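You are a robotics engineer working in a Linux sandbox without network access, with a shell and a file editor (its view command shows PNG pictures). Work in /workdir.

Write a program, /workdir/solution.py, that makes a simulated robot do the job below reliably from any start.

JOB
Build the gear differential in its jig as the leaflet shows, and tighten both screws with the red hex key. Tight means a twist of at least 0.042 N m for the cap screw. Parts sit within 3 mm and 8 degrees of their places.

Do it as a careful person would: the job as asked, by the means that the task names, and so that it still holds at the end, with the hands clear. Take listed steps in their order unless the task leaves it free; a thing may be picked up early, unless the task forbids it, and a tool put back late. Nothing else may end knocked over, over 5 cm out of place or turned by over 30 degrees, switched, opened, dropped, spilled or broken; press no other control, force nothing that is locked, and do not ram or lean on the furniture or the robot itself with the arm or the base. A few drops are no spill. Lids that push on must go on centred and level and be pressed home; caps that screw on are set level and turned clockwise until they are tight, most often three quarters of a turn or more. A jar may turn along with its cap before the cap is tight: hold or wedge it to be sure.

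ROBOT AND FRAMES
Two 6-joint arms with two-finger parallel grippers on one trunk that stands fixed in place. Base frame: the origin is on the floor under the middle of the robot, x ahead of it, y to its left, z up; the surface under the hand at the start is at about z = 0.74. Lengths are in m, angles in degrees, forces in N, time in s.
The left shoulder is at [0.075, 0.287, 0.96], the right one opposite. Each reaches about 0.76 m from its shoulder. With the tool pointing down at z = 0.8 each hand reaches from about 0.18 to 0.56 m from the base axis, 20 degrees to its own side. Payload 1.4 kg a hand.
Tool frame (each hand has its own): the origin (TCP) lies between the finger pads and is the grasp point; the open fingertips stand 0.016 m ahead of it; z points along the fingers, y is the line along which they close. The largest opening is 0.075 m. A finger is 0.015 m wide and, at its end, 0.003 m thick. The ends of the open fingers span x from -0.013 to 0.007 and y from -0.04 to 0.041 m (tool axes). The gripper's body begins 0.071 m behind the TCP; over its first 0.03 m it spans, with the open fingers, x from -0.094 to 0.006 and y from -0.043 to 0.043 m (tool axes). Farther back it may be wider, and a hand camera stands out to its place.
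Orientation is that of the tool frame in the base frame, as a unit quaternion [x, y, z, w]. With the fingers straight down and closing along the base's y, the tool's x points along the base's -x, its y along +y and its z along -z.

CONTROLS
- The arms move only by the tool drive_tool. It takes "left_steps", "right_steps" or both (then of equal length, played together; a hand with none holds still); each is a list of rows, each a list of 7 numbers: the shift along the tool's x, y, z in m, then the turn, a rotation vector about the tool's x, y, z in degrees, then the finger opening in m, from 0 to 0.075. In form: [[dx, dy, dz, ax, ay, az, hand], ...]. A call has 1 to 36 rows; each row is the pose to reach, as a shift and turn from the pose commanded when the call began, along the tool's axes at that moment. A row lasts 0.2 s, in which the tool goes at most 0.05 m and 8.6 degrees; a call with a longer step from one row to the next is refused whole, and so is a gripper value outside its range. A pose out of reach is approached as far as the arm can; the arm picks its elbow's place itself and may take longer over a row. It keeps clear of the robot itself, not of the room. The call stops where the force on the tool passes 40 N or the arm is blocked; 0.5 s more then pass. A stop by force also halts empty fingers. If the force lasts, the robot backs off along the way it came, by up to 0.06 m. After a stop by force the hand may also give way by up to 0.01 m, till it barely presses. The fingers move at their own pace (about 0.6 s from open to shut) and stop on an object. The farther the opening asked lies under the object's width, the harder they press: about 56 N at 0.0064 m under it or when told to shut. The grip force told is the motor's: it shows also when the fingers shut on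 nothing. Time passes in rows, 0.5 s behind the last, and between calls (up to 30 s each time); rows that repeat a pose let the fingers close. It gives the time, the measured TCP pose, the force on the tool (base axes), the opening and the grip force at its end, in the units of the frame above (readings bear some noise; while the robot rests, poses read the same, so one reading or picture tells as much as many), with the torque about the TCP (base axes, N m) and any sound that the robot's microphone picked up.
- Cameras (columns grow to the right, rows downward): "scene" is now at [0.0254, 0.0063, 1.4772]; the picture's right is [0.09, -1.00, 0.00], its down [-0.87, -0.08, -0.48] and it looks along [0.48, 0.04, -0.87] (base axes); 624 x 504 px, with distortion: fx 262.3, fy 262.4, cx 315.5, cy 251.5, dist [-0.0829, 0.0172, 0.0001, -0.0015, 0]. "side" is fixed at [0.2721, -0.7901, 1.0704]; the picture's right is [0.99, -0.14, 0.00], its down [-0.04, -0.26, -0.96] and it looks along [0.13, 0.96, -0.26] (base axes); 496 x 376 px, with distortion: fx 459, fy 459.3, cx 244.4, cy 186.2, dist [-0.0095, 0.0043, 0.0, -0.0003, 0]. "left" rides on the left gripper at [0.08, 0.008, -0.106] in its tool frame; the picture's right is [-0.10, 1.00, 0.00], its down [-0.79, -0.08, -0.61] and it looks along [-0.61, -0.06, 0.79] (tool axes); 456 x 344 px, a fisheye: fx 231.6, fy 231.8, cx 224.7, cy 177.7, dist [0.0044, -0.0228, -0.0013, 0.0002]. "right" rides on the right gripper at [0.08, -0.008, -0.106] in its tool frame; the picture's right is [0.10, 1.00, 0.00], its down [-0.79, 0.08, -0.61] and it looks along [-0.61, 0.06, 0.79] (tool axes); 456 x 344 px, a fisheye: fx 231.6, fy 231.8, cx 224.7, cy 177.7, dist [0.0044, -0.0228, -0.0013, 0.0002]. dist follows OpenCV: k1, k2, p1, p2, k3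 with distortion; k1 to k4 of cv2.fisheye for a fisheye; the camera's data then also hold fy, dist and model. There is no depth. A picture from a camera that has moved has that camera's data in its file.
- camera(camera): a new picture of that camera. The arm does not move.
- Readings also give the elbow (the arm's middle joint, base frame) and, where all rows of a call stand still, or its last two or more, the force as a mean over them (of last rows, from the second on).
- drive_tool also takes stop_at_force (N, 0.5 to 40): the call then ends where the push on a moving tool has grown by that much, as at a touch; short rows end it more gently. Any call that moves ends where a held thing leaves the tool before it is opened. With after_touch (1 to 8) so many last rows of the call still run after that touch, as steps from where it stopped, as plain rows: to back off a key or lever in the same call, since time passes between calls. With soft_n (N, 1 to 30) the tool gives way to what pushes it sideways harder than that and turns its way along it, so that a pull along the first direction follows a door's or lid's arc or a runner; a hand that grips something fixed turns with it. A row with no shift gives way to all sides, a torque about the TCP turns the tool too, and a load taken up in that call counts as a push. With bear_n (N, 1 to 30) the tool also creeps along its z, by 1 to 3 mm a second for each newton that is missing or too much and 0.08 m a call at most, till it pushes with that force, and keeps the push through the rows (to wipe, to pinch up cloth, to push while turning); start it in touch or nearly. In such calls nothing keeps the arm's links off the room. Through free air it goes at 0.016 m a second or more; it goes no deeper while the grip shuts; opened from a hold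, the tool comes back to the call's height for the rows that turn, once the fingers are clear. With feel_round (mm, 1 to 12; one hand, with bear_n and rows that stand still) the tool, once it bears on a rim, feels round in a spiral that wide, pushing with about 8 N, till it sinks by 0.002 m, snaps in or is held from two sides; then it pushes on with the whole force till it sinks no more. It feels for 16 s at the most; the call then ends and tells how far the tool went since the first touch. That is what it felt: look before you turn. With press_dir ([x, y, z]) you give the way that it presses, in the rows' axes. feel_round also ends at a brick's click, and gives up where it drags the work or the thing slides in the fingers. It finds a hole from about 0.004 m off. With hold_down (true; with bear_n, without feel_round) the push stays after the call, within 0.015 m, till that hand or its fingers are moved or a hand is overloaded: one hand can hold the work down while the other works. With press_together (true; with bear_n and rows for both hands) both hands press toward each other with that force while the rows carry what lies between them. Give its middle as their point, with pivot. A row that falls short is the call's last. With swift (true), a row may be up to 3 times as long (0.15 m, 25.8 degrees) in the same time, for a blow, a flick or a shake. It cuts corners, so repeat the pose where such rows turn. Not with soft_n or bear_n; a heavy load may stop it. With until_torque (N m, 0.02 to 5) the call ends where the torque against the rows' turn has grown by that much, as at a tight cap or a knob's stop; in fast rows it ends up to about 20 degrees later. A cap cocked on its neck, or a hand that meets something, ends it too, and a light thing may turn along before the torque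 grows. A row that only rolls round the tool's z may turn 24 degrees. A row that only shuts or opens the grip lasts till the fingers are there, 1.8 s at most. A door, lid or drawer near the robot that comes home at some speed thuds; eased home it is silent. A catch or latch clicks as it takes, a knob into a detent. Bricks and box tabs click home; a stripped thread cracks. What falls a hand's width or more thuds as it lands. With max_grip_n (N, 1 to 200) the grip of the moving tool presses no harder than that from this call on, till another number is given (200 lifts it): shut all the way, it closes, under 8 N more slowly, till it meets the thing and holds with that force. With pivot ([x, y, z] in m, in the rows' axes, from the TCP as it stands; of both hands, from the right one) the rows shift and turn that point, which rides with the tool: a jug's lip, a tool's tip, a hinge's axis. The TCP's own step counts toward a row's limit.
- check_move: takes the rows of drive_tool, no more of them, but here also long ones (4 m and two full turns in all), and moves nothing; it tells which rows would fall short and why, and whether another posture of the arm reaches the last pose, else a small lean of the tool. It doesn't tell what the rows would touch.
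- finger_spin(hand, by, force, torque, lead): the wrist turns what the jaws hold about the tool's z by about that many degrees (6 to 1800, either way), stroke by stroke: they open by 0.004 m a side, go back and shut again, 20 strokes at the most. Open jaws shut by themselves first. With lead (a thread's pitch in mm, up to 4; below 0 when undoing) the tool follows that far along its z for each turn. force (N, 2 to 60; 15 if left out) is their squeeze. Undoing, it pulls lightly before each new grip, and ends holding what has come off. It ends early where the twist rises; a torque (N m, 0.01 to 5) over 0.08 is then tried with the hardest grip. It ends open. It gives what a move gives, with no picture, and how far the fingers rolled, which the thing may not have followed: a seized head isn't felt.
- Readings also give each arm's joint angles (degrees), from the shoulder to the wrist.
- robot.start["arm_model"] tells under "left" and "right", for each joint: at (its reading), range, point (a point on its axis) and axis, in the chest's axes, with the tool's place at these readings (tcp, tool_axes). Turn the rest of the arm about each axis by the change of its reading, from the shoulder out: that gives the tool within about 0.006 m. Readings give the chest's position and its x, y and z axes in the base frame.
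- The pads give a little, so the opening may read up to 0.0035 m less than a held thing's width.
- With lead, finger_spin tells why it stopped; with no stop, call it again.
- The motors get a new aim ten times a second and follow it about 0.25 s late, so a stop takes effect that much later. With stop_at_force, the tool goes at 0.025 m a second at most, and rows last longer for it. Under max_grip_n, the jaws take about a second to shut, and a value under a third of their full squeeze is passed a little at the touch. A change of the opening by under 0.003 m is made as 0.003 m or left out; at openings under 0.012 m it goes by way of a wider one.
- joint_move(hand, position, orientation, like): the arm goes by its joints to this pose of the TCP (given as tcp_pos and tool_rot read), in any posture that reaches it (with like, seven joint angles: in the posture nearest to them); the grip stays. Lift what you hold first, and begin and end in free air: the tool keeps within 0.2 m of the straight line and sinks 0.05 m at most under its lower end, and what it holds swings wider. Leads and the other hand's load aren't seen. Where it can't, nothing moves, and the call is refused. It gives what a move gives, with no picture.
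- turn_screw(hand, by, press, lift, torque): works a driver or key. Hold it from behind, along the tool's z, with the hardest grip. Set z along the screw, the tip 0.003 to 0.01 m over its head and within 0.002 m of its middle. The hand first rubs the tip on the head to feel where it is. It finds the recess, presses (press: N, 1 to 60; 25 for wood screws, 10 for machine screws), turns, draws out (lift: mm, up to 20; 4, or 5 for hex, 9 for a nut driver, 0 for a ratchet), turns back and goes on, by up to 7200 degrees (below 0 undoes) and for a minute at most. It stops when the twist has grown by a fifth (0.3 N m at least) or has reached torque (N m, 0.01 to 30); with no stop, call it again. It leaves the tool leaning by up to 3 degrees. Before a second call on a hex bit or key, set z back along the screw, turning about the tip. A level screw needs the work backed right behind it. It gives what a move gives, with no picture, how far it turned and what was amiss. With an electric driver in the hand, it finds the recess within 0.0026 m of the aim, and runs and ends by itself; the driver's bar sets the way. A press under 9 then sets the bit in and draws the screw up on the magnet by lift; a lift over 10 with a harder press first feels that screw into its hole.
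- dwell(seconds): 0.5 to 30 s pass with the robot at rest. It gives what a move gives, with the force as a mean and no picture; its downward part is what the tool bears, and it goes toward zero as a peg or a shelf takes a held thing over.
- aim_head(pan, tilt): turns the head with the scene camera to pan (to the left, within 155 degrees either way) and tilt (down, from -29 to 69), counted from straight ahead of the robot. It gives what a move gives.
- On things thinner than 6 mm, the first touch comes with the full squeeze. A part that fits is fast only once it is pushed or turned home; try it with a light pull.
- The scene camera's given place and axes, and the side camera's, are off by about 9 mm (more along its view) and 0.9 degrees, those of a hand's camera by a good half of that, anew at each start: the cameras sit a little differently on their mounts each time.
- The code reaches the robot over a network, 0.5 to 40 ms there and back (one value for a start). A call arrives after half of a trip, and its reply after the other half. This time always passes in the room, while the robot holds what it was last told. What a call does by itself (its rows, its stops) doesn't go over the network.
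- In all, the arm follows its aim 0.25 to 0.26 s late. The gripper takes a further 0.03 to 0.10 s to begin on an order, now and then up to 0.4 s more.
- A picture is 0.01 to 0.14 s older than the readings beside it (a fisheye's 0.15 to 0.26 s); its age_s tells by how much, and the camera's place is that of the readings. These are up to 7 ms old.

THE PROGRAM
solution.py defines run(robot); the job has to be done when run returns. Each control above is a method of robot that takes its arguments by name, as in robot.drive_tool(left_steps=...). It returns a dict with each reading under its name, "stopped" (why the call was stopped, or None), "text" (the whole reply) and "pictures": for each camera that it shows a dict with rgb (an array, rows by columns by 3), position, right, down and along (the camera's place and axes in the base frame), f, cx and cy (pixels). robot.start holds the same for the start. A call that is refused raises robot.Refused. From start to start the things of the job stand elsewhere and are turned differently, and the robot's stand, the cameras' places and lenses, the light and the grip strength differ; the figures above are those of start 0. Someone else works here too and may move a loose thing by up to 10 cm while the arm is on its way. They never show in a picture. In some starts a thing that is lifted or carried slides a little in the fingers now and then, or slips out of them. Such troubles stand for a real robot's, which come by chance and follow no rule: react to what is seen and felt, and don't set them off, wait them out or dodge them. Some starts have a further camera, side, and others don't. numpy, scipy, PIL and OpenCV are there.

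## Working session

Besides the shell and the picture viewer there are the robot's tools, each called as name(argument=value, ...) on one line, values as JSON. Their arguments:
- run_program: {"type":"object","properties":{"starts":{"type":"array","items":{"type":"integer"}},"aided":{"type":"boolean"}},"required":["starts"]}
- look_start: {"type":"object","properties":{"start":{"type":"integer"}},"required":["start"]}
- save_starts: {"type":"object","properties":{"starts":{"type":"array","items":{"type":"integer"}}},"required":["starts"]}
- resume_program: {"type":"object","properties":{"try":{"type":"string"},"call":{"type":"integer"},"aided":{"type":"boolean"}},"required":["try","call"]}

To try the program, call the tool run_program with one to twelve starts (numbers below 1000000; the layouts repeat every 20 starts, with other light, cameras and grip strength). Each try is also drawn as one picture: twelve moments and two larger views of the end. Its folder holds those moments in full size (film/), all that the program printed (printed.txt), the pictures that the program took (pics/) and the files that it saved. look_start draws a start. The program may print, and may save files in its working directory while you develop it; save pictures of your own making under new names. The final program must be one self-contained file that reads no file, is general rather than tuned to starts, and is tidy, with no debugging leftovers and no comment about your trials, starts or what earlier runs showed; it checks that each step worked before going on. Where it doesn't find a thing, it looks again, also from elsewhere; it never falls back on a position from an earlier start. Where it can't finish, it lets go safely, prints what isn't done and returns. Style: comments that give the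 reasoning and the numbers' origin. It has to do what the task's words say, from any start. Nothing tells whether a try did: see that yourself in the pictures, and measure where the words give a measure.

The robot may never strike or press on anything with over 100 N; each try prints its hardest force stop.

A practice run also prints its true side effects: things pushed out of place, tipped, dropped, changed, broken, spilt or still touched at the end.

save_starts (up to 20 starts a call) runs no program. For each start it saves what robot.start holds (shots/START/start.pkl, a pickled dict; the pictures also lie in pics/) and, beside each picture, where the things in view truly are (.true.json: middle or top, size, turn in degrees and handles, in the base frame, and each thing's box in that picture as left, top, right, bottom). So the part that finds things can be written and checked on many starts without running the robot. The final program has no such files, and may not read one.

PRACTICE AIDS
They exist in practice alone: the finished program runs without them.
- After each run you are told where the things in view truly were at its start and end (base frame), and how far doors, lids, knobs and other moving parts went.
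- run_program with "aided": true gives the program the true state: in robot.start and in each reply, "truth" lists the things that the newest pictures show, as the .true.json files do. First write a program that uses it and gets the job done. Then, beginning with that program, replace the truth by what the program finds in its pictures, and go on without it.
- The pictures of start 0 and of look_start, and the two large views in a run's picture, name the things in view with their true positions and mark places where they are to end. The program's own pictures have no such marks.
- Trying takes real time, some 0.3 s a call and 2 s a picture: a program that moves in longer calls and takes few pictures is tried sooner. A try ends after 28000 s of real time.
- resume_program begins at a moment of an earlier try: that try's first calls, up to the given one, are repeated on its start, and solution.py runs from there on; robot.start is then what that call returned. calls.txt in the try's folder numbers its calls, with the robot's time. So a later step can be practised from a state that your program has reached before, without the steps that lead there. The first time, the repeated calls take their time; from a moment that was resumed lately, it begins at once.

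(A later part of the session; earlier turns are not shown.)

```bash
cd /workdir && cat src/d_view.py src/e_world.py src/f_motion.py
```

```text
# ---------------------------------------------------------------------------- pictures and fitting

class View:
    """A picture with its lens and the best known place of its camera (columns right, down, along)."""

    def __init__(self, pic):
        self.rgb = pic["rgb"]
        self.f, self.c = np.array([pic["f"], pic.get("fy", pic["f"])]), np.array([pic["cx"], pic["cy"]])
        self.k = np.array(pic.get("dist", np.zeros(5)), float)
        self.fisheye = pic.get("model") == "fisheye"
        U, _, Vt = np.linalg.svd(np.array([pic["right"], pic["down"], pic["along"]], float).T)
        self.told = frame(pic["position"], U @ Vt)
        self.T = self.told.copy()
        self.free = np.ones(self.rgb.shape[:2], np.uint8)
        self.own = []
        self.gain = np.ones(3, np.float32)
        self.cache = {}

    def bend(self, a):
        """Picture radius (in focal lengths) of a ray at the angle `a` from the optical axis."""
        k = self.k
        if self.fisheye:
            s = a * a
            return a * (1 + s * (k[0] + s * (k[1] + s * (k[2] + s * k[3]))))
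        r = np.tan(np.minimum(a, 1.15))
        return r * (1 + r * r * (k[0] + r * r * k[1]))

    def project(self, pts):
        p = (pts - self.T[:3, 3]) @ self.T[:3, :3]
        r = np.hypot(p[..., 0], p[..., 1]) + 1e-12
        return p[..., :2] * (self.bend(np.minimum(np.arctan2(r, p[..., 2]), 1.5)) / r)[..., None] * self.f + self.c

    def rays(self, px):
        m = (np.asarray(px, float) - self.c) / self.f
        r = np.hypot(m[..., 0], m[..., 1]) + 1e-12
        table = np.linspace(0, 1.5 if self.fisheye else 1.15, 300)
        a = np.interp(r, self.bend(table), table)
        return np.concatenate([m * (np.sin(a) / r)[..., None], np.cos(a)[..., None]], -1) @ self.T[:3, :3].T

    def on_plane(self, px, z):
        d = self.rays(px)
        return self.T[:3, 3] + d * ((z - self.T[2, 3]) / np.minimum(d[..., 2], -0.02))[..., None]

    def usable(self, px):
        h, w = self.free.shape
        x, y = np.rint(px[..., 0]).astype(int), np.rint(px[..., 1]).astype(int)
        return (x > 2) & (x < w - 3) & (y > 2) & (y < h - 3) & (self.free[y.clip(0, h - 1), x.clip(0, w - 1)] > 0)

    def balance(self):
        """Scales the channels so that the table looks like WOOD, whatever the light and exposure."""
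        h, w = self.free.shape
        px = np.stack(np.meshgrid(np.arange(10, w - 10, 5), np.arange(5, h - 10, 5)), -1).reshape(-1, 2)
        c = self.rgb[px[:, 1], px[:, 0]].astype(float) + 1
        warm = np.log(c[:, 0] / c[:, 2])
        wood = (warm > 0.2) & (warm < 0.9) & (c[:, 0] > 60) & (c[:, 1] > 0.7 * c[:, 0]) & self.usable(px)
        if wood.sum() > 50:
            self.gain = (WOOD / np.median(c[wood], 0)).astype(np.float32)
        self.cache = {}

    def smooth(self, blur):
        if blur not in self.cache:
            self.cache[blur] = cv2.GaussianBlur(self.rgb * self.gain, (0, 0), blur)
        return self.cache[blur]

    def sample(self, px, blur=0.6):
        grid = px.reshape(-1, px.shape[-2], 2).astype(np.float32)
        return cv2.remap(self.smooth(blur), grid, None, cv2.INTER_CUBIC if blur < 1 else cv2.INTER_LINEAR,
                         borderMode=cv2.BORDER_REPLICATE).reshape(px.shape[:-1] + (3,))


class Edges:
    """The edges of one thing that a view should show, with the colour step expected across each."""

    def __init__(self, view, thing, others=(), most=400):
        self.view, self.thing = view, thing
        eye = view.T[:3, 3]
        pts, tan, owner = thing.shape.outline(apply(inv(thing.T), eye))
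        pts, tan = apply(thing.T, pts), tan @ thing.T[:3, :3].T
        px = view.project(pts)
        way = view.project(pts + 1e-5 * tan) - px
        # An edge seen nearly end-on tells nothing.
        ok = np.flatnonzero(view.usable(px) & (norm(way, axis=1) * norm(pts - eye, axis=1) > 0.3e-5 * view.f[0]))
        if len(ok) > 2 * most:
            ok = ok[np.linspace(0, len(ok) - 1, 2 * most).astype(int)]
        pts, px, owner, n = pts[ok], px[ok], owner[ok], unit(way[ok] * 1e3)[:, ::-1] * [1, -1]
        scene = [thing] + [t for t in list(others) + view.own if t.name != thing.name]
        probes = view.rays(px[:, None] + np.array([-1.8, -0.15, 0.15, 1.8])[:, None] * n[:, None])
        depth, colour, which = (a.reshape((len(px), 4) + a.shape[1:]) for a in trace(scene, eye, probes.reshape(-1, 3)))
        step = colour[:, 2] - colour[:, 1]
        size = norm(step, axis=1)
        off = depth[:, 1:3] - norm(pts - eye, axis=1)[:, None]
        ok = (np.abs(off.min(1)) < 3.5 * MM) & (size > 25) & (which[:, 1:3] == 0).any(1)
        # Two edges closer than the lens's blur push each other's peaks apart, so they count less.
        crowd = (norm(colour[:, 0] - colour[:, 1], axis=1) + norm(colour[:, 3] - colour[:, 2], axis=1)) / (size + 1)
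        self.pts, self.px, self.n, self.owner = pts[ok], px[ok], n[ok], owner[ok]
        self.step, self.size, self.clean = unit(step[ok]), size[ok], 1 / (1 + 3 * crowd[ok] ** 2)
        self.rim = (which[ok, 1] != which[ok, 2])
        self.flow = np.stack([view.project(self.pts + 1e-5 * a) - self.px for a in np.eye(3)], -1) / 1e-5

    def motion(self, about):
        """Pixels moved (N x 2 x 6) for a shift of the thing and a turn about the point `about`."""
        return np.concatenate([self.flow, np.cross((self.pts - about)[:, None], self.flow)], -1)

    def response(self, px, blur):
        """From about -1 to 1: how well the picture shows each edge at the pixels `px` (... x N x 2)."""
        d = self.n * max(1.2, blur)
        change = self.view.sample(px + d, blur) - self.view.sample(px - d, blur)
        fit = (change * self.step).sum(-1)
        return np.tanh(fit / (0.3 * self.size + 8)) * np.abs(fit) / (norm(change, axis=-1) + 3)

    def measure(self, reach):
        """How far across each edge the picture shows it (pixels), and how much to trust that."""
        s = np.arange(-reach - 1, reach + 1.01, 0.5)
        line = self.view.sample(self.px[:, None] + s[:, None] * self.n[:, None])
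        change = line[:, 2:] - line[:, :-2]
        fit = (change * self.step[:, None]).sum(-1)
        a, b, c = fit[:, :-2], fit[:, 1:-1], fit[:, 2:]
        good = np.tanh(b / (0.15 * self.size[:, None] + 4)) * (b / (norm(change[:, 1:-1], axis=-1) + 1)) ** 2
        good = good * ((b >= a) & (b > c) & (b > 3))
        i = (good * np.exp(-0.5 * (s[2:-2] / reach) ** 2)).argmax(1)
        j = np.arange(len(i))
        a, b, c = a[j, i], b[j, i], c[j, i]
        return s[2:-2][i] + 0.25 * ((a - c) / np.minimum(a - 2 * b + c, -1e-6)).clip(-1, 1), good[j, i] * self.clean


EDGE_NOISE = 0.6  # pixels; wider than one edge point's scatter, as neighbouring points share their errors


def solve(J, r, w, info, pull, width):
    """Robust least squares for J d = r with a prior (information `info`, centred on `pull`)."""
    d = np.zeros(J.shape[1])
    for scale in (width, width, width * 0.6, width * 0.4, width * 0.25, 0, 0):
        k = w / (1 + ((r - J @ d) / max(scale, 0.5)) ** 2) ** 2 / EDGE_NOISE ** 2
        H = J.T @ (J * k[:, None]) + info
        d = np.linalg.solve(H, J.T @ (k * r) + info @ pull)
    return d, H


def search(sets, motions, cov, rounds=5, count=400):
    """The offset, within about two deviations `cov` of none, at which the edges match best."""
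    rng = np.random.default_rng(0)
    root = np.linalg.cholesky(cov)
    picks = [np.linspace(0, len(e.px) - 1, min(len(e.px), 90)).astype(int) for e in sets]
    thin = []
    for e, k in zip(sets, picks):
        t = object.__new__(Edges)
        t.view, t.px, t.n, t.step, t.size = e.view, e.px[k], e.n[k], e.step[k], e.size[k]
        thin.append(t)
    flows = [m[k] @ root for m, k in zip(motions, picks)]
    reach = math.sqrt(np.mean(np.concatenate([(f ** 2).sum((1, 2)) for f in flows])))
    best, width = np.zeros((1, len(cov))), 1.1
    for _ in range(rounds):
        z = np.r_[best, best[rng.integers(len(best), size=count)] + width * rng.standard_normal((count, len(cov)))]
        blur = min((1, 2, 3, 5, 8), key=lambda b: abs(b - 0.35 * width * reach))
        score = sum(t.response(t.px + np.moveaxis(f @ z.T, -1, 0), blur).sum(1) for t, f in zip(thin, flows))
        score = score / sum(len(k) for k in picks) - 0.004 * (z ** 2).sum(1)
        best, width = z[np.argsort(-score)[:12]], width * 0.5
    return root @ best[0]


def spread(mm, degrees):
    return np.diag(np.r_[np.broadcast_to(mm, 3) * MM, np.broadcast_to(degrees, 3) * RAD] ** 2)


def agreement(sets):
    """The share of the expected edges that the picture shows within about a pixel."""
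    total = hits = 0
    for e in (e for e in sets if len(e.px)):
        r, w = e.measure(2)
        total += e.clean.sum()
        hits += (np.minimum(w * 1.6, e.clean) * np.exp(-(r / 1.1) ** 4)).sum()
    return hits / (total + 2)


def locate_camera(view, marks, others, cov):
    """Moves the view's camera, from a guess with the covariance `cov`, to where the `marks` fit."""
    guess, info = view.T.copy(), np.linalg.inv(cov)
    wide = cov[3:, 3:].trace() + cov[:3, :3].trace() / 0.04 > 0.014 ** 2
    H, sets = info, []
    for reach in (None, 5, 3, 2) if wide else (4, 2):
        sets = [e for e in (Edges(view, t, others) for t in marks) if len(e.px) > 5]
        if not sets:
            return 0.0, cov
        motions = [-e.motion(view.T[:3, 3]) for e in sets]
        if reach is None:
            d = search(sets, motions, cov, 6, 600)
        else:
            J = np.concatenate([np.einsum("ni,nij->nj", e.n, m) for e, m in zip(sets, motions)])
            r, w = (np.concatenate(a) for a in zip(*(e.measure(reach) for e in sets)))
            d, H = solve(J, r, w, info, gap(guess, view.T), reach)
        view.T = nudge(view.T, d)
    for e in sets:
        e.px = view.project(e.pts)
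    return agreement(sets), np.linalg.inv(H)


def fit_thing(thing, views, others, cov, reaches=(None, 3, 2, 2), extra=None):
    """Moves `thing`, from a guess whose centre and turn have the covariance `cov`, to where the views show it.

    Returns the share of its edges that the views show there and the covariance that is left.
    """
    pivot = frame(thing.shape.mid)
    guess, info = thing.T @ pivot, np.linalg.inv(cov)
    H, sets = info, []
    for reach in reaches:
        sets = [e for e in (Edges(v, thing, others) for v in views) if len(e.px) > 3]
        if not sets:
            return 0.0, cov
        now = thing.T @ pivot
        motions = [e.motion(now[:3, 3]) for e in sets]
        if reach is None:
            d = search(sets, motions, cov, 4, 200)
        else:
            J = np.concatenate([np.einsum("ni,nij->nj", e.n, m) for e, m in zip(sets, motions)])
            r, w = (np.concatenate(a) for a in zip(*(e.measure(reach) for e in sets)))
            d, H = solve(J, r, w, info, gap(guess, now), reach)
        thing.T = nudge(now, d) @ inv(pivot)
    for e, m in zip(sets, motions):
        e.px = e.px + m @ d
    return agreement(sets), np.linalg.inv(H)


# ---------------------------------------------------------------------------- where things truly are

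class Arm:
    """One arm's readings, and the corrections that turn them into true places.

    The corrections are joint offsets (0-5), the shoulder's place (6-11), the camera's seat (12-17), sag under
    the arm's weight (18-21) and a slack (22-27) for the rest, which holds near the present pose only.
    """

    SLACK = np.r_[[0.8 * MM] * 3, [0.15 * RAD] * 3]
    DOUBT = np.r_[[2.5 * RAD] * 6, [10 * MM] * 3, [0.3 * RAD] * 3, 4 * MM, 3 * MM, 6 * MM, [0.35 * RAD] * 3,
                  [1.2 * RAD] * 4, SLACK]

    def __init__(self, start, name):
        self.name, self.chain, self.fix = name, Chain(start, name), np.zeros(len(self.DOUBT))
        self.opening = self.fingers = None
        self.read(start)
        self.seat = inv(self.chain.fk(self.q)) @ View(start["pictures"][name]).told

    def read(self, reply):
        told = frame(reply[self.name + "_tcp_pos"], Rotation.from_quat(reply[self.name + "_tool_rot"]).as_matrix())
        joints = self.chain.joints(reply[self.name + "_joint angles"])
        # The joint readings are rounded to 0.1 degree, 0.7 mm at the tool; the tool's place is read more finely.
        J, weight = self.chain.jacobian(joints), np.diag([1e4] * 3 + [5e2] * 3)
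        self.q = joints + np.linalg.lstsq(np.r_[weight @ J, 2e3 * np.eye(6)],
                                          np.r_[weight @ gap(told, self.chain.fk(joints)), np.zeros(6)], rcond=None)[0]
        self.force = np.array(reply[self.name + "_ft_force"])
        opening = reply[self.name + "_opening"]
        if self.opening is None or abs(opening - self.opening) > 0.15 * MM:
            self.opening, self.fingers = opening, finger_shape(opening)

    def bend(self, q, fix):
        fore = math.sin(q[1] + q[2] - self.chain.crank)
        return fix[:6] + [0, fix[18] * math.sin(q[1]) + fix[19] * fore, fix[20] * fore, fix[21] * math.sin(sum(q[1:4])), 0, 0]

    def stand(self, fix):
        return nudge(frame(self.chain.base), fix[6:12]) @ frame(-self.chain.base)

    def tool(self, q=None, fix=None):
        q, fix = self.q if q is None else q, self.fix if fix is None else fix
        return nudge(self.stand(fix) @ self.chain.fk(q + self.bend(q, fix)), fix[22:])

    def eye(self, fix=None):
        """The camera in the tool's frame."""
        return self.seat @ nudge(np.eye(4), (self.fix if fix is None else fix)[12:18])

    def joints_for(self, T, margin=3 * RAD):
        """The readings at which the tool is truly at T; None if they are not well within the arm's range."""
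        q = self.chain.ik(inv(self.stand(self.fix)) @ nudge(T, -self.fix[22:]))
        if q is None:
            return None
        q = q - self.bend(q - self.bend(q, self.fix), self.fix)
        # Near the stretched elbow small steps of the tool need large ones of the joints.
        fine = (q > self.chain.lo + margin).all() and (q < self.chain.hi - margin).all() and q[2] > self.chain.crank + 4 * margin
        return q if fine else None

    def leverage(self, about, camera=False):
        """How each correction shifts (at the point `about`) and turns what rides on the tool or on the camera."""
        def pose(fix):
            return self.tool(fix=fix) @ self.eye(fix) if camera else self.tool(fix=fix)
        T = pose(self.fix)
        steps = np.array([pose(self.fix + 1e-6 * e) for e in np.eye(len(self.fix))]) @ inv(T) - np.eye(4)
        return np.r_[(steps[:, :3] @ np.r_[about, 1]).T, steps[:, (2, 0, 1), (1, 2, 0)].T] / 1e-6

    def body(self, T=None, fingers=None):
        T = self.tool() if T is None else T
        return [Thing(self.name + " fingers", fingers or self.fingers, T), Thing(self.name + " palm", PALM, T),
                Thing(self.name + " lens", LENS, T @ self.seat)]


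class World:
    """The arms' corrections and the things' places, estimated together by a Kalman filter.

    The jig defines the frame. Every picture measures things against its camera, so what counts for a fit, the
    place of one thing against another, is known far better than the readings alone would tell.
    """

    def __init__(self, arms, names):
        self.arms, self.things, self.grips, self.slot = arms, {}, {}, {}
        n = 0
        for name, size in [(a.name, len(a.fix)) for a in arms] + [(name, 6) for name in names]:
            self.slot[name], n = slice(n, n + size), n + size
        self.P = np.zeros((n, n))
        for arm in arms:
            self.P[self.slot[arm.name], self.slot[arm.name]] = np.diag(arm.DOUBT ** 2)

    def put(self, thing, cov, arm=None):
        """Starts a thing afresh at its present place, in `arm`'s fingers if given; `cov` is in the base's axes."""
        s, turn = self.slot[thing.name], np.kron(np.eye(2), thing.T[:3, :3])
        self.P[s], self.P[:, s] = 0, 0
        self.P[s, s] = turn.T @ cov @ turn
        self.things[thing.name] = thing
        self.grips.pop(thing.name, None)
        if arm:
            self.grips[thing.name] = arm, inv(arm.tool()) @ thing.T

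    def loosen(self, thing, cov):
        s, turn = self.slot[thing.name], np.kron(np.eye(2), thing.T[:3, :3])
        self.P[s, s] += turn.T @ cov @ turn

    def forget(self, name):
        self.things.pop(name, None)
        self.grips.pop(name, None)

    def held(self, arm):
        return next((self.things[name] for name, (a, _) in self.grips.items() if a is arm), None)

    def slacken(self, arm, cov):
        s = slice(self.slot[arm.name].stop - 6, self.slot[arm.name].stop)
        self.P[s, s] += cov

    def read(self, reply):
        for arm in self.arms:
            before = arm.q
            arm.read(reply)
            way = np.abs(arm.q - before) @ [1, 1, 1, 0.6, 0.6, 0.3]
            # The slack is forgotten over some 25 degrees of joint travel, and play shows at the least movement.
            keep = math.exp(-way / (25 * RAD) - 0.02 * min(1, way / (0.7 * RAD)))
            s = slice(self.slot[arm.name].stop - 6, self.slot[arm.name].stop)
            arm.fix[22:] *= keep
            self.P[s] *= keep
            self.P[:, s] *= keep
            self.slacken(arm, np.diag(arm.SLACK ** 2) * (1 - keep ** 2))
        self.carry()

    def carry(self):
        for name, (arm, grip) in self.grips.items():
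            self.things[name].T = arm.tool() @ grip

    def correct(self, A, S, found, left):
        """Takes in that the quantity A x, of covariance S, was `found`, with the covariance `left`."""
        K = self.P @ A.T @ np.linalg.inv(S)
        self.P -= K @ (S - left) @ K.T
        x = K @ found
        for arm in self.arms:
            arm.fix += x[self.slot[arm.name]]
        for name, thing in self.things.items():
            mid = frame(thing.shape.mid)
            step = mid @ nudge(np.eye(4), x[self.slot[name]]) @ inv(mid)
            thing.T = thing.T @ step
            if name in self.grips:
                self.grips[name] = self.grips[name][0], self.grips[name][1] @ step
        self.carry()

    def leverage(self, thing, about):
        """How the state shifts (at the point `about`) and turns a thing."""
        A = np.zeros((6, len(self.P)))
        if thing.name in self.slot:
            R = thing.T[:3, :3]
            A[:, self.slot[thing.name]] = np.block([[R, np.cross(R.T, about - thing.centre()).T], [0 * R, R]])
        arm = self.grips[thing.name][0] if thing.name in self.grips else next(
            (a for a in self.arms if thing.name == a.name + " fingers"), None)
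        if arm:
            A[:, self.slot[arm.name]] = arm.leverage(about)
        return A

    def doubt(self, a, b, about):
        """The covariance of thing a's place against thing b's, at the point `about`."""
        A = self.leverage(a, about) - self.leverage(b, about)
        return A @ self.P @ A.T

    def scene(self, arm):
        """Everything that `arm`'s camera can see or that can hide something from it."""
        return list(self.things.values()) + [t for a in self.arms for t in a.body()[:1 if a is arm else 3]]

    def orient(self, arm, view, marks):
        """Finds the camera roughly from all marks at once, while its place is too vague for any single one."""
        A = np.zeros((6, len(self.P)))
        A[:, self.slot[arm.name]] = arm.leverage(view.T[:3, 3], True)
        S = A @ self.P @ A.T
        if S[3:, 3:].trace() < (0.8 * RAD) ** 2:
            return True
        if locate_camera(view, marks, self.scene(arm), S)[0] < 0.4:
            return False
        noise = spread(3, 0.6)
        self.correct(A, S + noise, gap(view.T, arm.tool() @ arm.eye()), 0 * S)
        return True

    def measure(self, arm, view, thing, need):
        """Fits one thing in a picture and takes that in if at least the share `need` of its edges shows.

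        Returns that share, or None if too little of the thing can be seen from there to tell.
        """
        view.T, scene, centre = arm.tool() @ arm.eye(), self.scene(arm), thing.centre()
        ray = centre - view.T[:3, 3]
        if unit(ray) @ view.T[:3, 2] < 0.25:
            return None
        edges = Edges(view, thing, scene)
        if edges.clean.sum() < 10:
            return None
        A = self.leverage(thing, centre)
        A[:, self.slot[arm.name]] -= arm.leverage(centre, True)
        # Blur and glare move outlines by some tenths of a pixel: that mostly looks like another distance.
        pixel, size = norm(ray) / view.f[0], 2 * edges.px.std(0).max() + 3
        S = A @ self.P @ A.T + spread(0.12 * pixel / MM, 0.25 / size / RAD)
        S[:3, :3] += np.outer(ray, ray) * (0.3 / size) ** 2
        flow = edges.motion(centre)
        vague = math.sqrt(np.einsum("nij,jk,nik->", flow, S, flow) / len(flow))
        trial = thing.at(thing.T)
        score, left = fit_thing(trial, [view], scene, S, (None, 3, 2, 2) if vague > 2 else (3, 2))
        mid = frame(thing.shape.mid)
        found = gap(trial.T @ mid, thing.T @ mid)
        self.last = found, vague, found @ np.linalg.solve(S, found)  #dev
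        if score >= need:
            self.correct(A, S, found, left)
            view.T = arm.tool() @ arm.eye()
        return score


# ---------------------------------------------------------------------------- moving

class Trouble(Exception):
    """A step did not work out."""


def between(A, B, f):
    return nudge(A, gap(B, A) * f)


def lifted(T, by):
    """T moved by a vector, or straight up by a number."""
    return frame(T[:3, 3] + (by * Z if np.isscalar(by) else by), T[:3, :3])


class Hand(Arm):
    """Drives one arm against its friction.

    A joint stays put until its command is about BAND ahead, then follows that far behind. So the command leads
    each joint by its band while it is to move, and returns to the joint afterwards.
    """

    BAND = np.array([0.3, 1.9, 0.85, 1.1, 0.9, 0.7]) * RAD
    STIFFNESS = np.array([80, 80, 80, 10, 10, 10])  # N m per radian, from pressing on the table
    SCATTER = np.array([0.06, 0.25, 0.4, 0.15, 0.1, 0.1]) * RAD  # of a small step, as the joint breaks free

    def __init__(self, robot, name):
        super().__init__(robot.start, name)
        self.robot, self.world = robot, None
        self.aim, self.exact, self.jaws = self.chain.fk(self.q), False, min(self.opening, 0.075)
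        # Friction differs from arm to arm, so these are learnt as it moves, for either way round: the lead
        # while gliding, and the lead that breaks a joint free in a short or a long kick.
        self.band = np.array([self.BAND * 0.85] * 2)
        self.stiction = np.array([[self.BAND * 1.35] * 2, [self.BAND * [1.5, 0.9, 1, 1, 1, 1]] * 2])

    def call(self, control, **arguments):
        try:
            reply = getattr(self.robot, control)(**arguments)
        except self.robot.Refused as refusal:
            raise Trouble(str(refusal))
        self.world.read(reply)
        return reply

    def resync(self):
        """Makes the commanded pose known again, after a stop or a control that chose its own way. Free air only."""
        for rise in (0, 0.004, 0.01):
            T = lifted(self.chain.fk(self.q), rise)
            try:
                self.call("joint_move", hand=self.name, position=T[:3, 3].tolist(), like=self.chain.reading(self.q),
                          orientation=Rotation.from_matrix(T[:3, :3]).as_quat().tolist())
                self.aim, self.exact = T, True
                return
            except Trouble:
                continue

    def play(self, commands, **options):
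        """Runs rows through these commanded joints. Returns the last reply."""
        poses = [self.aim]
        for q in commands:
            T, last = self.chain.fk(q), poses[-1]
            step = gap(T, last)
            n = math.ceil(max(norm(step[:3]) / 0.048, norm(step[3:]) / (8.3 * RAD), 1e-9))
            poses += [between(last, T, (i + 1) / n) for i in range(n)]
        for first in range(0, len(poses) - 1, 36):
            part = [inv(poses[first]) @ T for T in poses[first + 1:first + 37]]
            rows = [[*D[:3, 3], *(rotvec(D) / RAD), self.jaws] for D in part]
            reply = self.call("drive_tool", **{self.name + "_steps": np.array(rows).tolist()}, **options)
            if reply["stopped"] or "out of reach" in reply["text"] or "bear_n" in options:
                self.aim, self.exact = self.chain.fk(self.q), False
                if reply["stopped"] and "bear_n" not in options:
                    raise Trouble(reply["stopped"])
                return reply
        self.aim = poses[-1]
        return reply

    def lead(self, q, force, tip):
        """How far the command must lie beyond the joints q to exert `force` at the point `tip` of the tool."""
        T, pts, axes = self.chain.links(q)
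        return np.cross(axes, apply(T, tip) - pts) @ force / self.STIFFNESS

    def line(self, goal, start=None):
        """Joints along the straight line to the true pose `goal`, or None if the arm can't follow it."""
        start = self.tool() if start is None else start
        step = gap(goal, start)
        n = math.ceil(max(norm(step[:3]) / 0.012, norm(step[3:]) / (4 * RAD), 1e-9))
        path = [self.joints_for(between(start, goal, (i + 1) / n), 1.5 * RAD) for i in range(n)]
        return None if any(q is None for q in path) else path

    def paced(self, path, pace):
        """The joint path from the present pose, cut into rows of `pace` metres that start and end gently."""
        path = np.array([self.q] + list(path))
        poses = [self.chain.fk(q) for q in path]
        steps = np.array([gap(b, a) for a, b in zip(poses, poses[1:])])
        length = np.r_[0, np.cumsum(np.maximum(norm(steps[:, :3], axis=1), 0.3 * norm(steps[:, 3:], axis=1)) + 1e-9)]
        n = math.ceil(length[-1] / pace)
        speed = np.minimum(1, np.minimum(np.arange(1, n + 3), np.arange(n + 2, 0, -1)) / 2.5) if n > 1 else np.ones(1)
        marks = np.r_[0, np.cumsum(speed)] / speed.sum() * length[-1]
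        return np.array([np.interp(marks, length, column) for column in path.T]).T

    def led(self, path):
        """The commands that take the joints along a path (after its first point) in spite of their friction."""
        way = np.clip(np.diff(path, axis=0) / (0.04 * RAD), -1, 1)
        return np.clip(path[1:] + way * np.where(way > 0, self.band[1], self.band[0]), self.chain.lo + 0.003, self.chain.hi - 0.003)

    def glide(self, path, pace=0.03, free=True):
        """Follows a joint path and comes to rest, so that a picture taken next is a still one."""
        if path is None:
            raise Trouble(f"the {self.name} arm can't reach there")
        path = self.paced(path, pace)
        commands = list(self.led(path))
        reply = self.play(commands + commands[-1:] * 2 + [path[-1]])
        if self.exact and free:
            last = path[-1] - path[max(0, len(path) - 5)]
            which = (last > 0).astype(int), range(6)
            clear = (np.abs(last) > 0.5 * RAD) & (last * (path[-1] - path[-2]) > 0.03 * RAD * np.abs(last))
            self.band[which] += 0.5 * np.clip((path[-1] - self.q) * np.sign(last), -0.8 * RAD, 0.8 * RAD) * clear
            self.band = np.clip(self.band, 0.3 * self.BAND, 1.8 * self.BAND)
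        if (np.abs(self.q - path[-1]) > self.BAND + 1.2 * RAD).any():
            print("glide off", self.name, (self.q - path[-1]) / RAD, reply["stopped"], reply["text"][:200].split("left_tcp")[0])  #dev
        return reply

    def slide(self, goal, pace=0.02, free=True):
        return self.glide(self.line(goal), pace, free)

    def inch(self, step):
        """Turns joints by small amounts, each with a short kick that barely breaks it free."""
        before, long = self.q, (np.abs(step) > 0.7 * RAD) | (np.arange(6) == 0)
        which, gain = (long.astype(int), (step > 0).astype(int), range(6)), np.where(long, 1.0, 0.5)
        kick, rows = np.sign(step) * self.stiction[which] + step / gain, np.where(long, 3, 1)
        self.play([before + np.where(rows > i, kick, step) for i in range(rows[step != 0].max() + 2)])
        short = np.abs(step) - np.sign(step) * (self.q - before)
        self.stiction[which] += 0.5 * np.clip(short / gain, -0.4 * RAD, 0.4 * RAD)
        self.stiction = np.clip(self.stiction, 0.5 * self.BAND, 2.4 * self.BAND)

    def settle(self, goal, point, allow, tries=8):
        """Brings the tool to the true pose `goal` within `allow` (shift at `point`, turn; base axes).

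        Each round uses only the joints whose gain outweighs their scatter. Returns whether it got there.
        """
        for _ in range(tries):
            T = self.tool()
            tip = apply(inv(goal), point)
            error = np.r_[point - apply(T, tip), gap(goal, T)[3:]] / allow
            if np.abs(error).max() < 1 or _ == tries - 1: print("  settle", _, (error * allow * SC).round(2))  #dev
            if np.abs(error).max() < 1:
                return True
            J = self.chain.jacobian(self.q)
            J[:3] += np.cross(J[3:].T, apply(T, tip) - T[:3, 3]).T
            J, best = J / allow[:, None], None
            for choice in range(1, 64):
                used = np.array([choice >> j & 1 for j in range(6)], bool)
                step = np.zeros(6)
                step[used] = np.linalg.solve(J[:, used].T @ J[:, used] + np.eye(used.sum()) * (0.2 / RAD) ** 2, J[:, used].T @ error)
                cost = 3 * norm(error - J @ step) ** 2 + ((J * self.SCATTER)[:, used] ** 2).sum()
                if best is None or cost < best[0]:
                    best = cost, step
            self.inch(best[1])
        return False

    def grip(self, opening, force=200, wait=5):
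        self.jaws = opening
        return self.call("drive_tool", **{self.name + "_steps": [[0, 0, 0, 0, 0, 0, opening]] * wait}, max_grip_n=force)
```

```bash
cd /workdir && cat src/g_cell.py src/i_stock.py
```

```text
# ---------------------------------------------------------------------------- the work place

KIND = {"jig": "jig", "gear board": "gear board", "flange board": "flange board", "case": "case", "lower sun": "sun",
        "cross": "cross", "upper sun": "sun", "gasket": "gasket", "ring": "ring", "first screw": "screw",
        "second screw": "screw", "key": "key", "bearing": "bearing", "cup": "cup"}
MARKS = ("jig", "gear board", "flange board")
LIMB = 0.045  # half the thickness of an arm's links


def pointing(p, roll=0.0, pitch=0.0, side=0.0):
    """A tool frame at p with the fingers down, rolled about the vertical, then leaned (degrees)."""
    return frame(p, rz(roll * RAD) @ rx(side * RAD) @ ry((180 - pitch) * RAD))


def apart(a, b, far=0.04):
    """The gap between two things; gaps over `far` are given as `far`."""
    if norm(a.centre() - b.centre()) > a.shape.radius + b.shape.radius + far:
        return far
    for one, other in ((a, b), (b, a)):
        pts = apply(inv(other.T) @ one.T, one.shape.skin)
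        pts = pts[((pts > other.shape.lo - far) & (pts < other.shape.hi + far)).all(1)]
        if len(pts):
            far = min(far, other.shape.distance(pts).min())
    return far


def lowest(thing):
    return (thing.shape.skin @ thing.T[2, :3]).min() + thing.T[2, 3]


class Cell:
    """Both hands in their surroundings: looking, and getting about without touching anything."""

    def __init__(self, robot):
        self.robot, self.rng, self.walls = robot, np.random.default_rng(0), []
        self.left, self.right = self.hands = Hand(robot, "left"), Hand(robot, "right")
        self.world = self.left.world = self.right.world = World(self.hands, KIND)
        self.things = self.world.things
        self.firm = list(MARKS)  # things whose places can be trusted to steady a picture

    def other(self, hand):
        return self.left if hand is self.right else self.right

    def picture(self, hand):
        view = View(self.robot.camera(camera=hand.name)["pictures"][hand.name])
        view.T = hand.tool() @ hand.eye()
        # The gripper's rails hide all below a third of a focal length; the lens's circle ends at 0.98.
        y, x = np.indices(view.free.shape)
        view.free[(y > view.c[1] + 0.3 * view.f[1]) | (np.hypot(x - view.c[0], y - view.c[1]) > 0.96 * view.f[0])] = 0
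        view.balance()
        return view

    def look(self, hand, *wanted):
        """Takes a picture, finds its camera by the firm things, then measures the wanted ones. Returns the view."""
        view, world = self.picture(hand), self.world
        eye = world.slot[hand.name].start + 12
        if world.P.diagonal()[eye:eye + 3].max() > (0.6 * MM) ** 2 and not world.held(hand):
            world.measure(hand, view, hand.body()[0], 0.4)
        firm = [self.things[name] for name in self.firm if self.things[name] not in wanted]
        firm.sort(key=lambda t: norm(t.centre() - view.T[:3, 3]) / math.sqrt(t.shape.radius))
        view.T, view.scores = hand.tool() @ hand.eye(), {}
        view.last = {}  #dev
        if world.orient(hand, view, firm):
            for thing in firm + list(wanted):
                if thing.name in MARKS or thing in wanted or norm(thing.centre() - view.T[:3, 3]) < 0.26:
                    world.last = None  #dev
                    view.scores[thing.name] = world.measure(hand, view, thing, 0.28 if thing in wanted else 0.42)
                    view.last[thing.name] = world.last  #dev
        view.T, view.own = hand.tool() @ hand.eye(), world.scene(hand)[len(self.things):]
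        view.cache, view.steady = {}, any((view.scores.get(t.name) or 0) >= 0.42 for t in firm)
        dev_look(self, hand, view, wanted)  #dev
        return view

    def limbs(self, hand, q):
        pts = hand.chain.links(q + hand.bend(q, hand.fix))[1]
        pts[0] = pts[0] - 0.16 * Z  # the shoulder stands on a post
        return np.concatenate([np.linspace(pts[i], pts[i + 1], n) for i, n in ((0, 4), (1, 6), (2, 6), (3, 2))])

    def room(self, hand, q, fingers=None, load=None, skip=(), extra=(), far=0.04):
        """The least gap between the arm at the joints q, with `load` (a thing and its grip), and all else."""
        T, other = hand.tool(q), self.other(hand)
        own = hand.body(T, fingers) + ([load[0].at(T @ load[1])] if load else [])
        rest = [t for t in self.things.values() if t.name not in skip and t.name != own[-1].name] + list(extra) + self.walls
        limbs = self.limbs(hand, q)
        far = min([far] + [lowest(t) - TABLE for t in own] + [t.distance(limbs).min() - LIMB for t in self.walls]
                  + [t.distance(limbs[:7]).min() - LIMB for t in own])
        if other.name not in skip:
            theirs, body = self.limbs(other, other.q), other.body()
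            # The robot refuses to come near itself, so the arms keep a further 15 mm apart.
            far = min([far + 0.015, norm(limbs[:, None] - theirs, axis=2).min() - 2 * LIMB]
                      + [t.distance(limbs).min() - LIMB for t in body] + [t.distance(theirs).min() - LIMB for t in own]
                      + [apart(a, b, far + 0.015) for a in own for b in body]) - 0.015
        for a in own:
            for b in rest:
                far = apart(a, b, far)
        return far

    def load(self, hand):
        thing = self.world.held(hand)
        return thing and (thing, self.world.grips[thing.name][1])

    def raised(self, hand, q, height):
        """Joints for the pose at q lifted by `height`, drawn in toward the shoulder as far as the reach needs."""
        T = hand.tool(q)
        inward = unit((hand.chain.base - T[:3, 3]) * [1, 1, 0])
        tries = (hand.joints_for(lifted(T, height * (Z + k * inward)), 1.5 * RAD) for k in (0, 0.25, 0.5, 1))
        return next((found for found in tries if found is not None), None)

    def route(self, hand, goal):
        """A joint path to the joints `goal` that keeps 25 mm from everything, or as much as its ends allow.

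        It also keeps 60 mm over the table, above any part that is not where it was last seen.
        """
        load = self.load(hand)
        fingers = None if load else finger_shape(max(hand.opening, hand.jaws))
        ends = [min(0.025, self.room(hand, q, fingers, load)) for q in (hand.q, goal)]
        places = [hand.tool(q)[:3, 3] for q in (hand.q, goal)]
        ceiling = TABLE + 0.06 + max(0.016, places[0][2] - lowest(load[0]) if load else 0)

        def spare(corners, least):
            worst, path = 1.0, []
            for a, b in zip(corners, corners[1:]):
                path += list(np.linspace(a, b, 2 + int(np.abs(b - a) @ [1, 1, 1, 0.6, 0.6, 0.4] / (3 * RAD)))[1:])
            for i in self.rng.permutation(len(path)):
                p = hand.tool(path[i])[:3, 3]
                need = min([0.025] + [end - 0.003 + 0.25 * norm(p - place) for end, place in zip(ends, places)])
                height = min([ceiling] + [place[2] - 0.003 + 0.5 * norm((p - place)[:2]) for place in places])
                worst = min(worst, self.room(hand, path[i], fingers, load, far=0.026) - need, (p[2] - height) / 3)
                if worst < least:
                    break
            return worst, path

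        best = -1.0, None
        heights = [(0, 0), (0.04, 0), (0, 0.04), (0.04, 0.04), (0.08, 0.04), (0.04, 0.08), (0.09, 0.09), (0.14, 0.14)]
        for i, (up, down) in enumerate(heights + list(self.rng.uniform(0, 0.14, (40, 2)))):
            corners = [hand.q, self.raised(hand, hand.q, up), self.raised(hand, goal, down), goal]
            if i >= len(heights):
                corners.insert(2, hand.joints_for(pointing(self.rng.uniform([0.2, -0.15, 0.92], [0.42, 0.15, 1.05])
                                                           + hand.chain.base[1] * Y, self.rng.uniform(-60, 60))))
            best = max(best, spare([q for q in corners if q is not None], best[0]), key=lambda found: found[0])
            if best[0] >= 0:
                break
        if best[0] < 0: print("route", hand.name, i, round(best[0] * 1e3, 1), np.round(ends, 3))  #dev
        return best[1] if best[0] > -0.012 else None

    def travel(self, hand, goal):
        """Takes the hand through free air to the true pose `goal`."""
        q = hand.joints_for(goal, 1.5 * RAD)
        if not hand.exact:
            hand.resync()
        hand.glide(None if q is None else self.route(hand, q), 0.03 if self.world.held(hand) else 0.04)

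    def park(self, hand):
        place = pointing([0.25, math.copysign(0.42, hand.chain.base[1]), 0.98])
        if norm(hand.tool()[:3, 3] - place[:3, 3]) > 0.04:
            self.travel(hand, place)

    def behold(self, hand, point, bearing, slope, distance, *wanted):
        """Looks at `point` from about that distance, along a ray of about that bearing and slope from the vertical.

        The point comes to lie 22 degrees above the picture's middle, clear of the fingers. Returns the view in a
        list, which is empty if there is no such view or its camera's place stays unknown.
        """
        eye = hand.eye()
        ray = eye[:3, :3] @ unit([0, -0.4, 1])
        changes = itertools.product(range(-120, 121, 20), range(-30, 31, 10), (0, 0.025, 0.05), (0, -20, 20))
        blocks = [t for t in self.things.values() if t.distance(point) > 0.025]
        for turn, lean, farther, side in sorted(changes, key=lambda c: norm(np.array(c) / [40, 15, 0.03, 15])):
            T = pointing(point, bearing + turn, slope + lean - 15, side) @ frame(-eye[:3, 3] - ray * (distance + farther))
            q, camera = hand.joints_for(T, 6 * RAD), apply(T, eye[:3, 3])
            if (q is not None and self.room(hand, q, SHAPES["open"], self.load(hand), far=0.025) >= 0.025
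                    and trace(blocks, camera, unit(point - camera)[None])[0][0] > distance + farther - 0.03):
                hand.jaws = hand.jaws if self.world.held(hand) else 0.075
                self.travel(hand, T)
                view = self.look(hand, *wanted)
                return [view] * view.steady
        return []


# ---------------------------------------------------------------------------- keeping track of the parts

# Where each hand looks round its board, mirrored for the right one: offset (m), bearing, slope, distance.
SURVEY = ((0, -0.07, -10, 15, 0.27), (0.09, -0.05, -45, 25, 0.23), (-0.09, -0.05, -80, 15, 0.23),
          (-0.08, 0.09, 20, 5, 0.23), (0.07, 0.09, 50, 25, 0.23))
WIDER = ((0, -0.17, -60, 20, 0.22), (0.13, -0.17, -30, 25, 0.22), (-0.11, -0.14, -110, 15, 0.22), (0.14, 0.04, 0, 25, 0.2),
         (0, 0.16, 70, 20, 0.22), (-0.12, 0.05, 80, 10, 0.2), (0, 0, 40, 20, 0.2))
PRESENT = 0.2  # share of its edges that a part shows at its place; where it is not, less than 0.11 seem to show


class Stock(Cell):
    """Finds the fixtures and the parts, and finds parts again that have been moved or dropped."""

    def __init__(self, robot):
        super().__init__(robot)
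        self.table, self.overview, self.last_seen = None, [], {}

    def find_furniture(self):
        for hand in self.hands:
            self.park(hand)
        for pan, tilt in ((0, 60), (0, 52), (15, 66), (-15, 56)):
            self.left.call("aim_head", pan=pan, tilt=tilt)
            self.left.call("dwell", seconds=0.6)
            view = View(self.robot.camera(camera="scene")["pictures"]["scene"])
            view.balance()
            try:
                level(view, furniture(view)[1][1:])
                self.table, (jig, *boards), self.walls = furniture(view)
                break
            except Trouble as trouble:
                print(trouble)
        else:
            raise Trouble("the jig and the boards were not found")
        self.world.put(jig, spread(0.001, 0.001))
        for board in boards:
            self.world.put(board, spread([4, 4, 0.1], [0.02, 0.02, 2]))
        # The jig sets the frame, so the head camera's error, some 12 mm and a degree, is now the arms'.
        common = np.zeros((len(self.world.P), 6))
        for hand in self.hands:
            start = self.world.slot[hand.name].start + 6
            common[start:start + 6] = np.block([[np.eye(3), np.cross(np.eye(3), hand.chain.base - jig.centre()).T],
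                                                [np.zeros((3, 3)), np.eye(3)]])
        self.world.P += common @ spread([12, 12, 0], [0, 0, 1.5]) @ common.T

    def survey(self, stations):
        """Looks over the table with both hands and adds the views to the overview."""
        for hand, side in ((self.left, 1), (self.right, -1)):
            board = max(MARKS[1:], key=lambda name: side * self.things[name].T[1, 3])
            for x, y, bearing, slope, distance in stations:
                point = self.things[board].T[:3, 3] + [x, side * y, 0.008]
                self.overview += self.behold(hand, point, side * bearing, slope, distance)
            self.park(hand)
        # The first pictures were taken while the boards' places were still vague.
        for view in self.overview:
            before = view.T
            locate_camera(view, [self.things[name] for name in MARKS], self.walls, spread(2, 0.5))
            view.own, view.cache = [t.at(view.T @ inv(before) @ t.T) for t in view.own], {}

    def seek(self, names, views, *area):
        """Enters those of the named parts that the views show. Returns the merit of each that was found."""
        others = self.walls + [t for t in self.things.values() if t.name not in MARKS + tuple(names)]
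        finder, merits = Finder(views, [self.things[name] for name in MARKS], others, self.table, *area), {}
        for kind in LOOKS:
            wanted = [name for name in KIND if name in names and KIND[name] == kind]
            found = finder.find(kind, len(wanted)) if wanted else []
            # Of the two suns, the one that is more head up goes in first.
            for name, (merit, thing, cov) in zip(wanted, sorted(found, key=lambda fit: -fit[1].T[2, 2])):
                name = wanted[-1] if kind == "sun" and thing.T[2, 2] < -0.5 and wanted[-1] not in merits and len(found) == 1 else name
                self.world.put(Thing(name, thing.shape, thing.T), cov + spread(0.5, 0.7))
                merits[name], self.last_seen[name] = merit, thing.centre()
                dev_thing(self, name, "found %.2f" % merit)  #dev
        for view in views:
            view.cache = {}
        return merits

    def take_stock(self):
        self.find_furniture()
        for stations in (SURVEY, WIDER):
            self.survey(stations)
            self.seek([name for name in KIND if name not in self.things], self.overview)
            if len(self.things) == len(KIND):
                break

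    def look_round(self, point, turns, slope, distance, *wanted):
        """Views of a point with the nearer hand, from bearings turned by `turns` from the arm's own."""
        hand = min(self.hands, key=lambda h: norm(h.chain.base - point))
        self.park(self.other(hand))
        ahead = math.atan2(*(point - hand.chain.base)[1::-1]) / RAD
        return sum((self.behold(hand, point, ahead + turn, slope, distance, *wanted) for turn in turns), [])

    def hunt(self, name):
        """Looks for a part that is not at its place: nearby first, then all over the table."""
        self.world.forget(name)
        if name in self.last_seen:
            point = np.r_[self.last_seen[name][:2], TABLE + 0.01]
            views = self.look_round(point, (70, 25, -25, -70), 12, 0.25)
            if self.seek([name], views, point, 0.16).get(name, 0) > 0.6:
                self.overview = views
                return
            self.world.forget(name)
        self.overview = []
        for stations in (SURVEY, WIDER):
            self.survey(stations)
            if self.seek([name], self.overview):
                return
        raise Trouble(f"the {name} was not found")

    def study(self, name):
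        """Finds a loose part's exact pose in close views."""
        for _ in range(3):
            if name not in self.things:
                self.hunt(name)
            thing = self.things[name]
            point = thing.centre()
            views = self.look_round(point, (-55, 55, 0), 25, 0.18, thing)
            score = max([view.scores.get(name) or 0 for view in views], default=0)
            if score > PRESENT:
                older = [view for view in self.overview if view.usable(view.project(point))]
                views += sorted(older, key=lambda view: norm(view.T[:3, 3] - point))[:2]
            if self.seek([name], views, point, 0.018) or score > 2 * PRESENT:
                return self.things[name]
            self.world.forget(name)
        raise Trouble(f"the {name} can't be made out")
```

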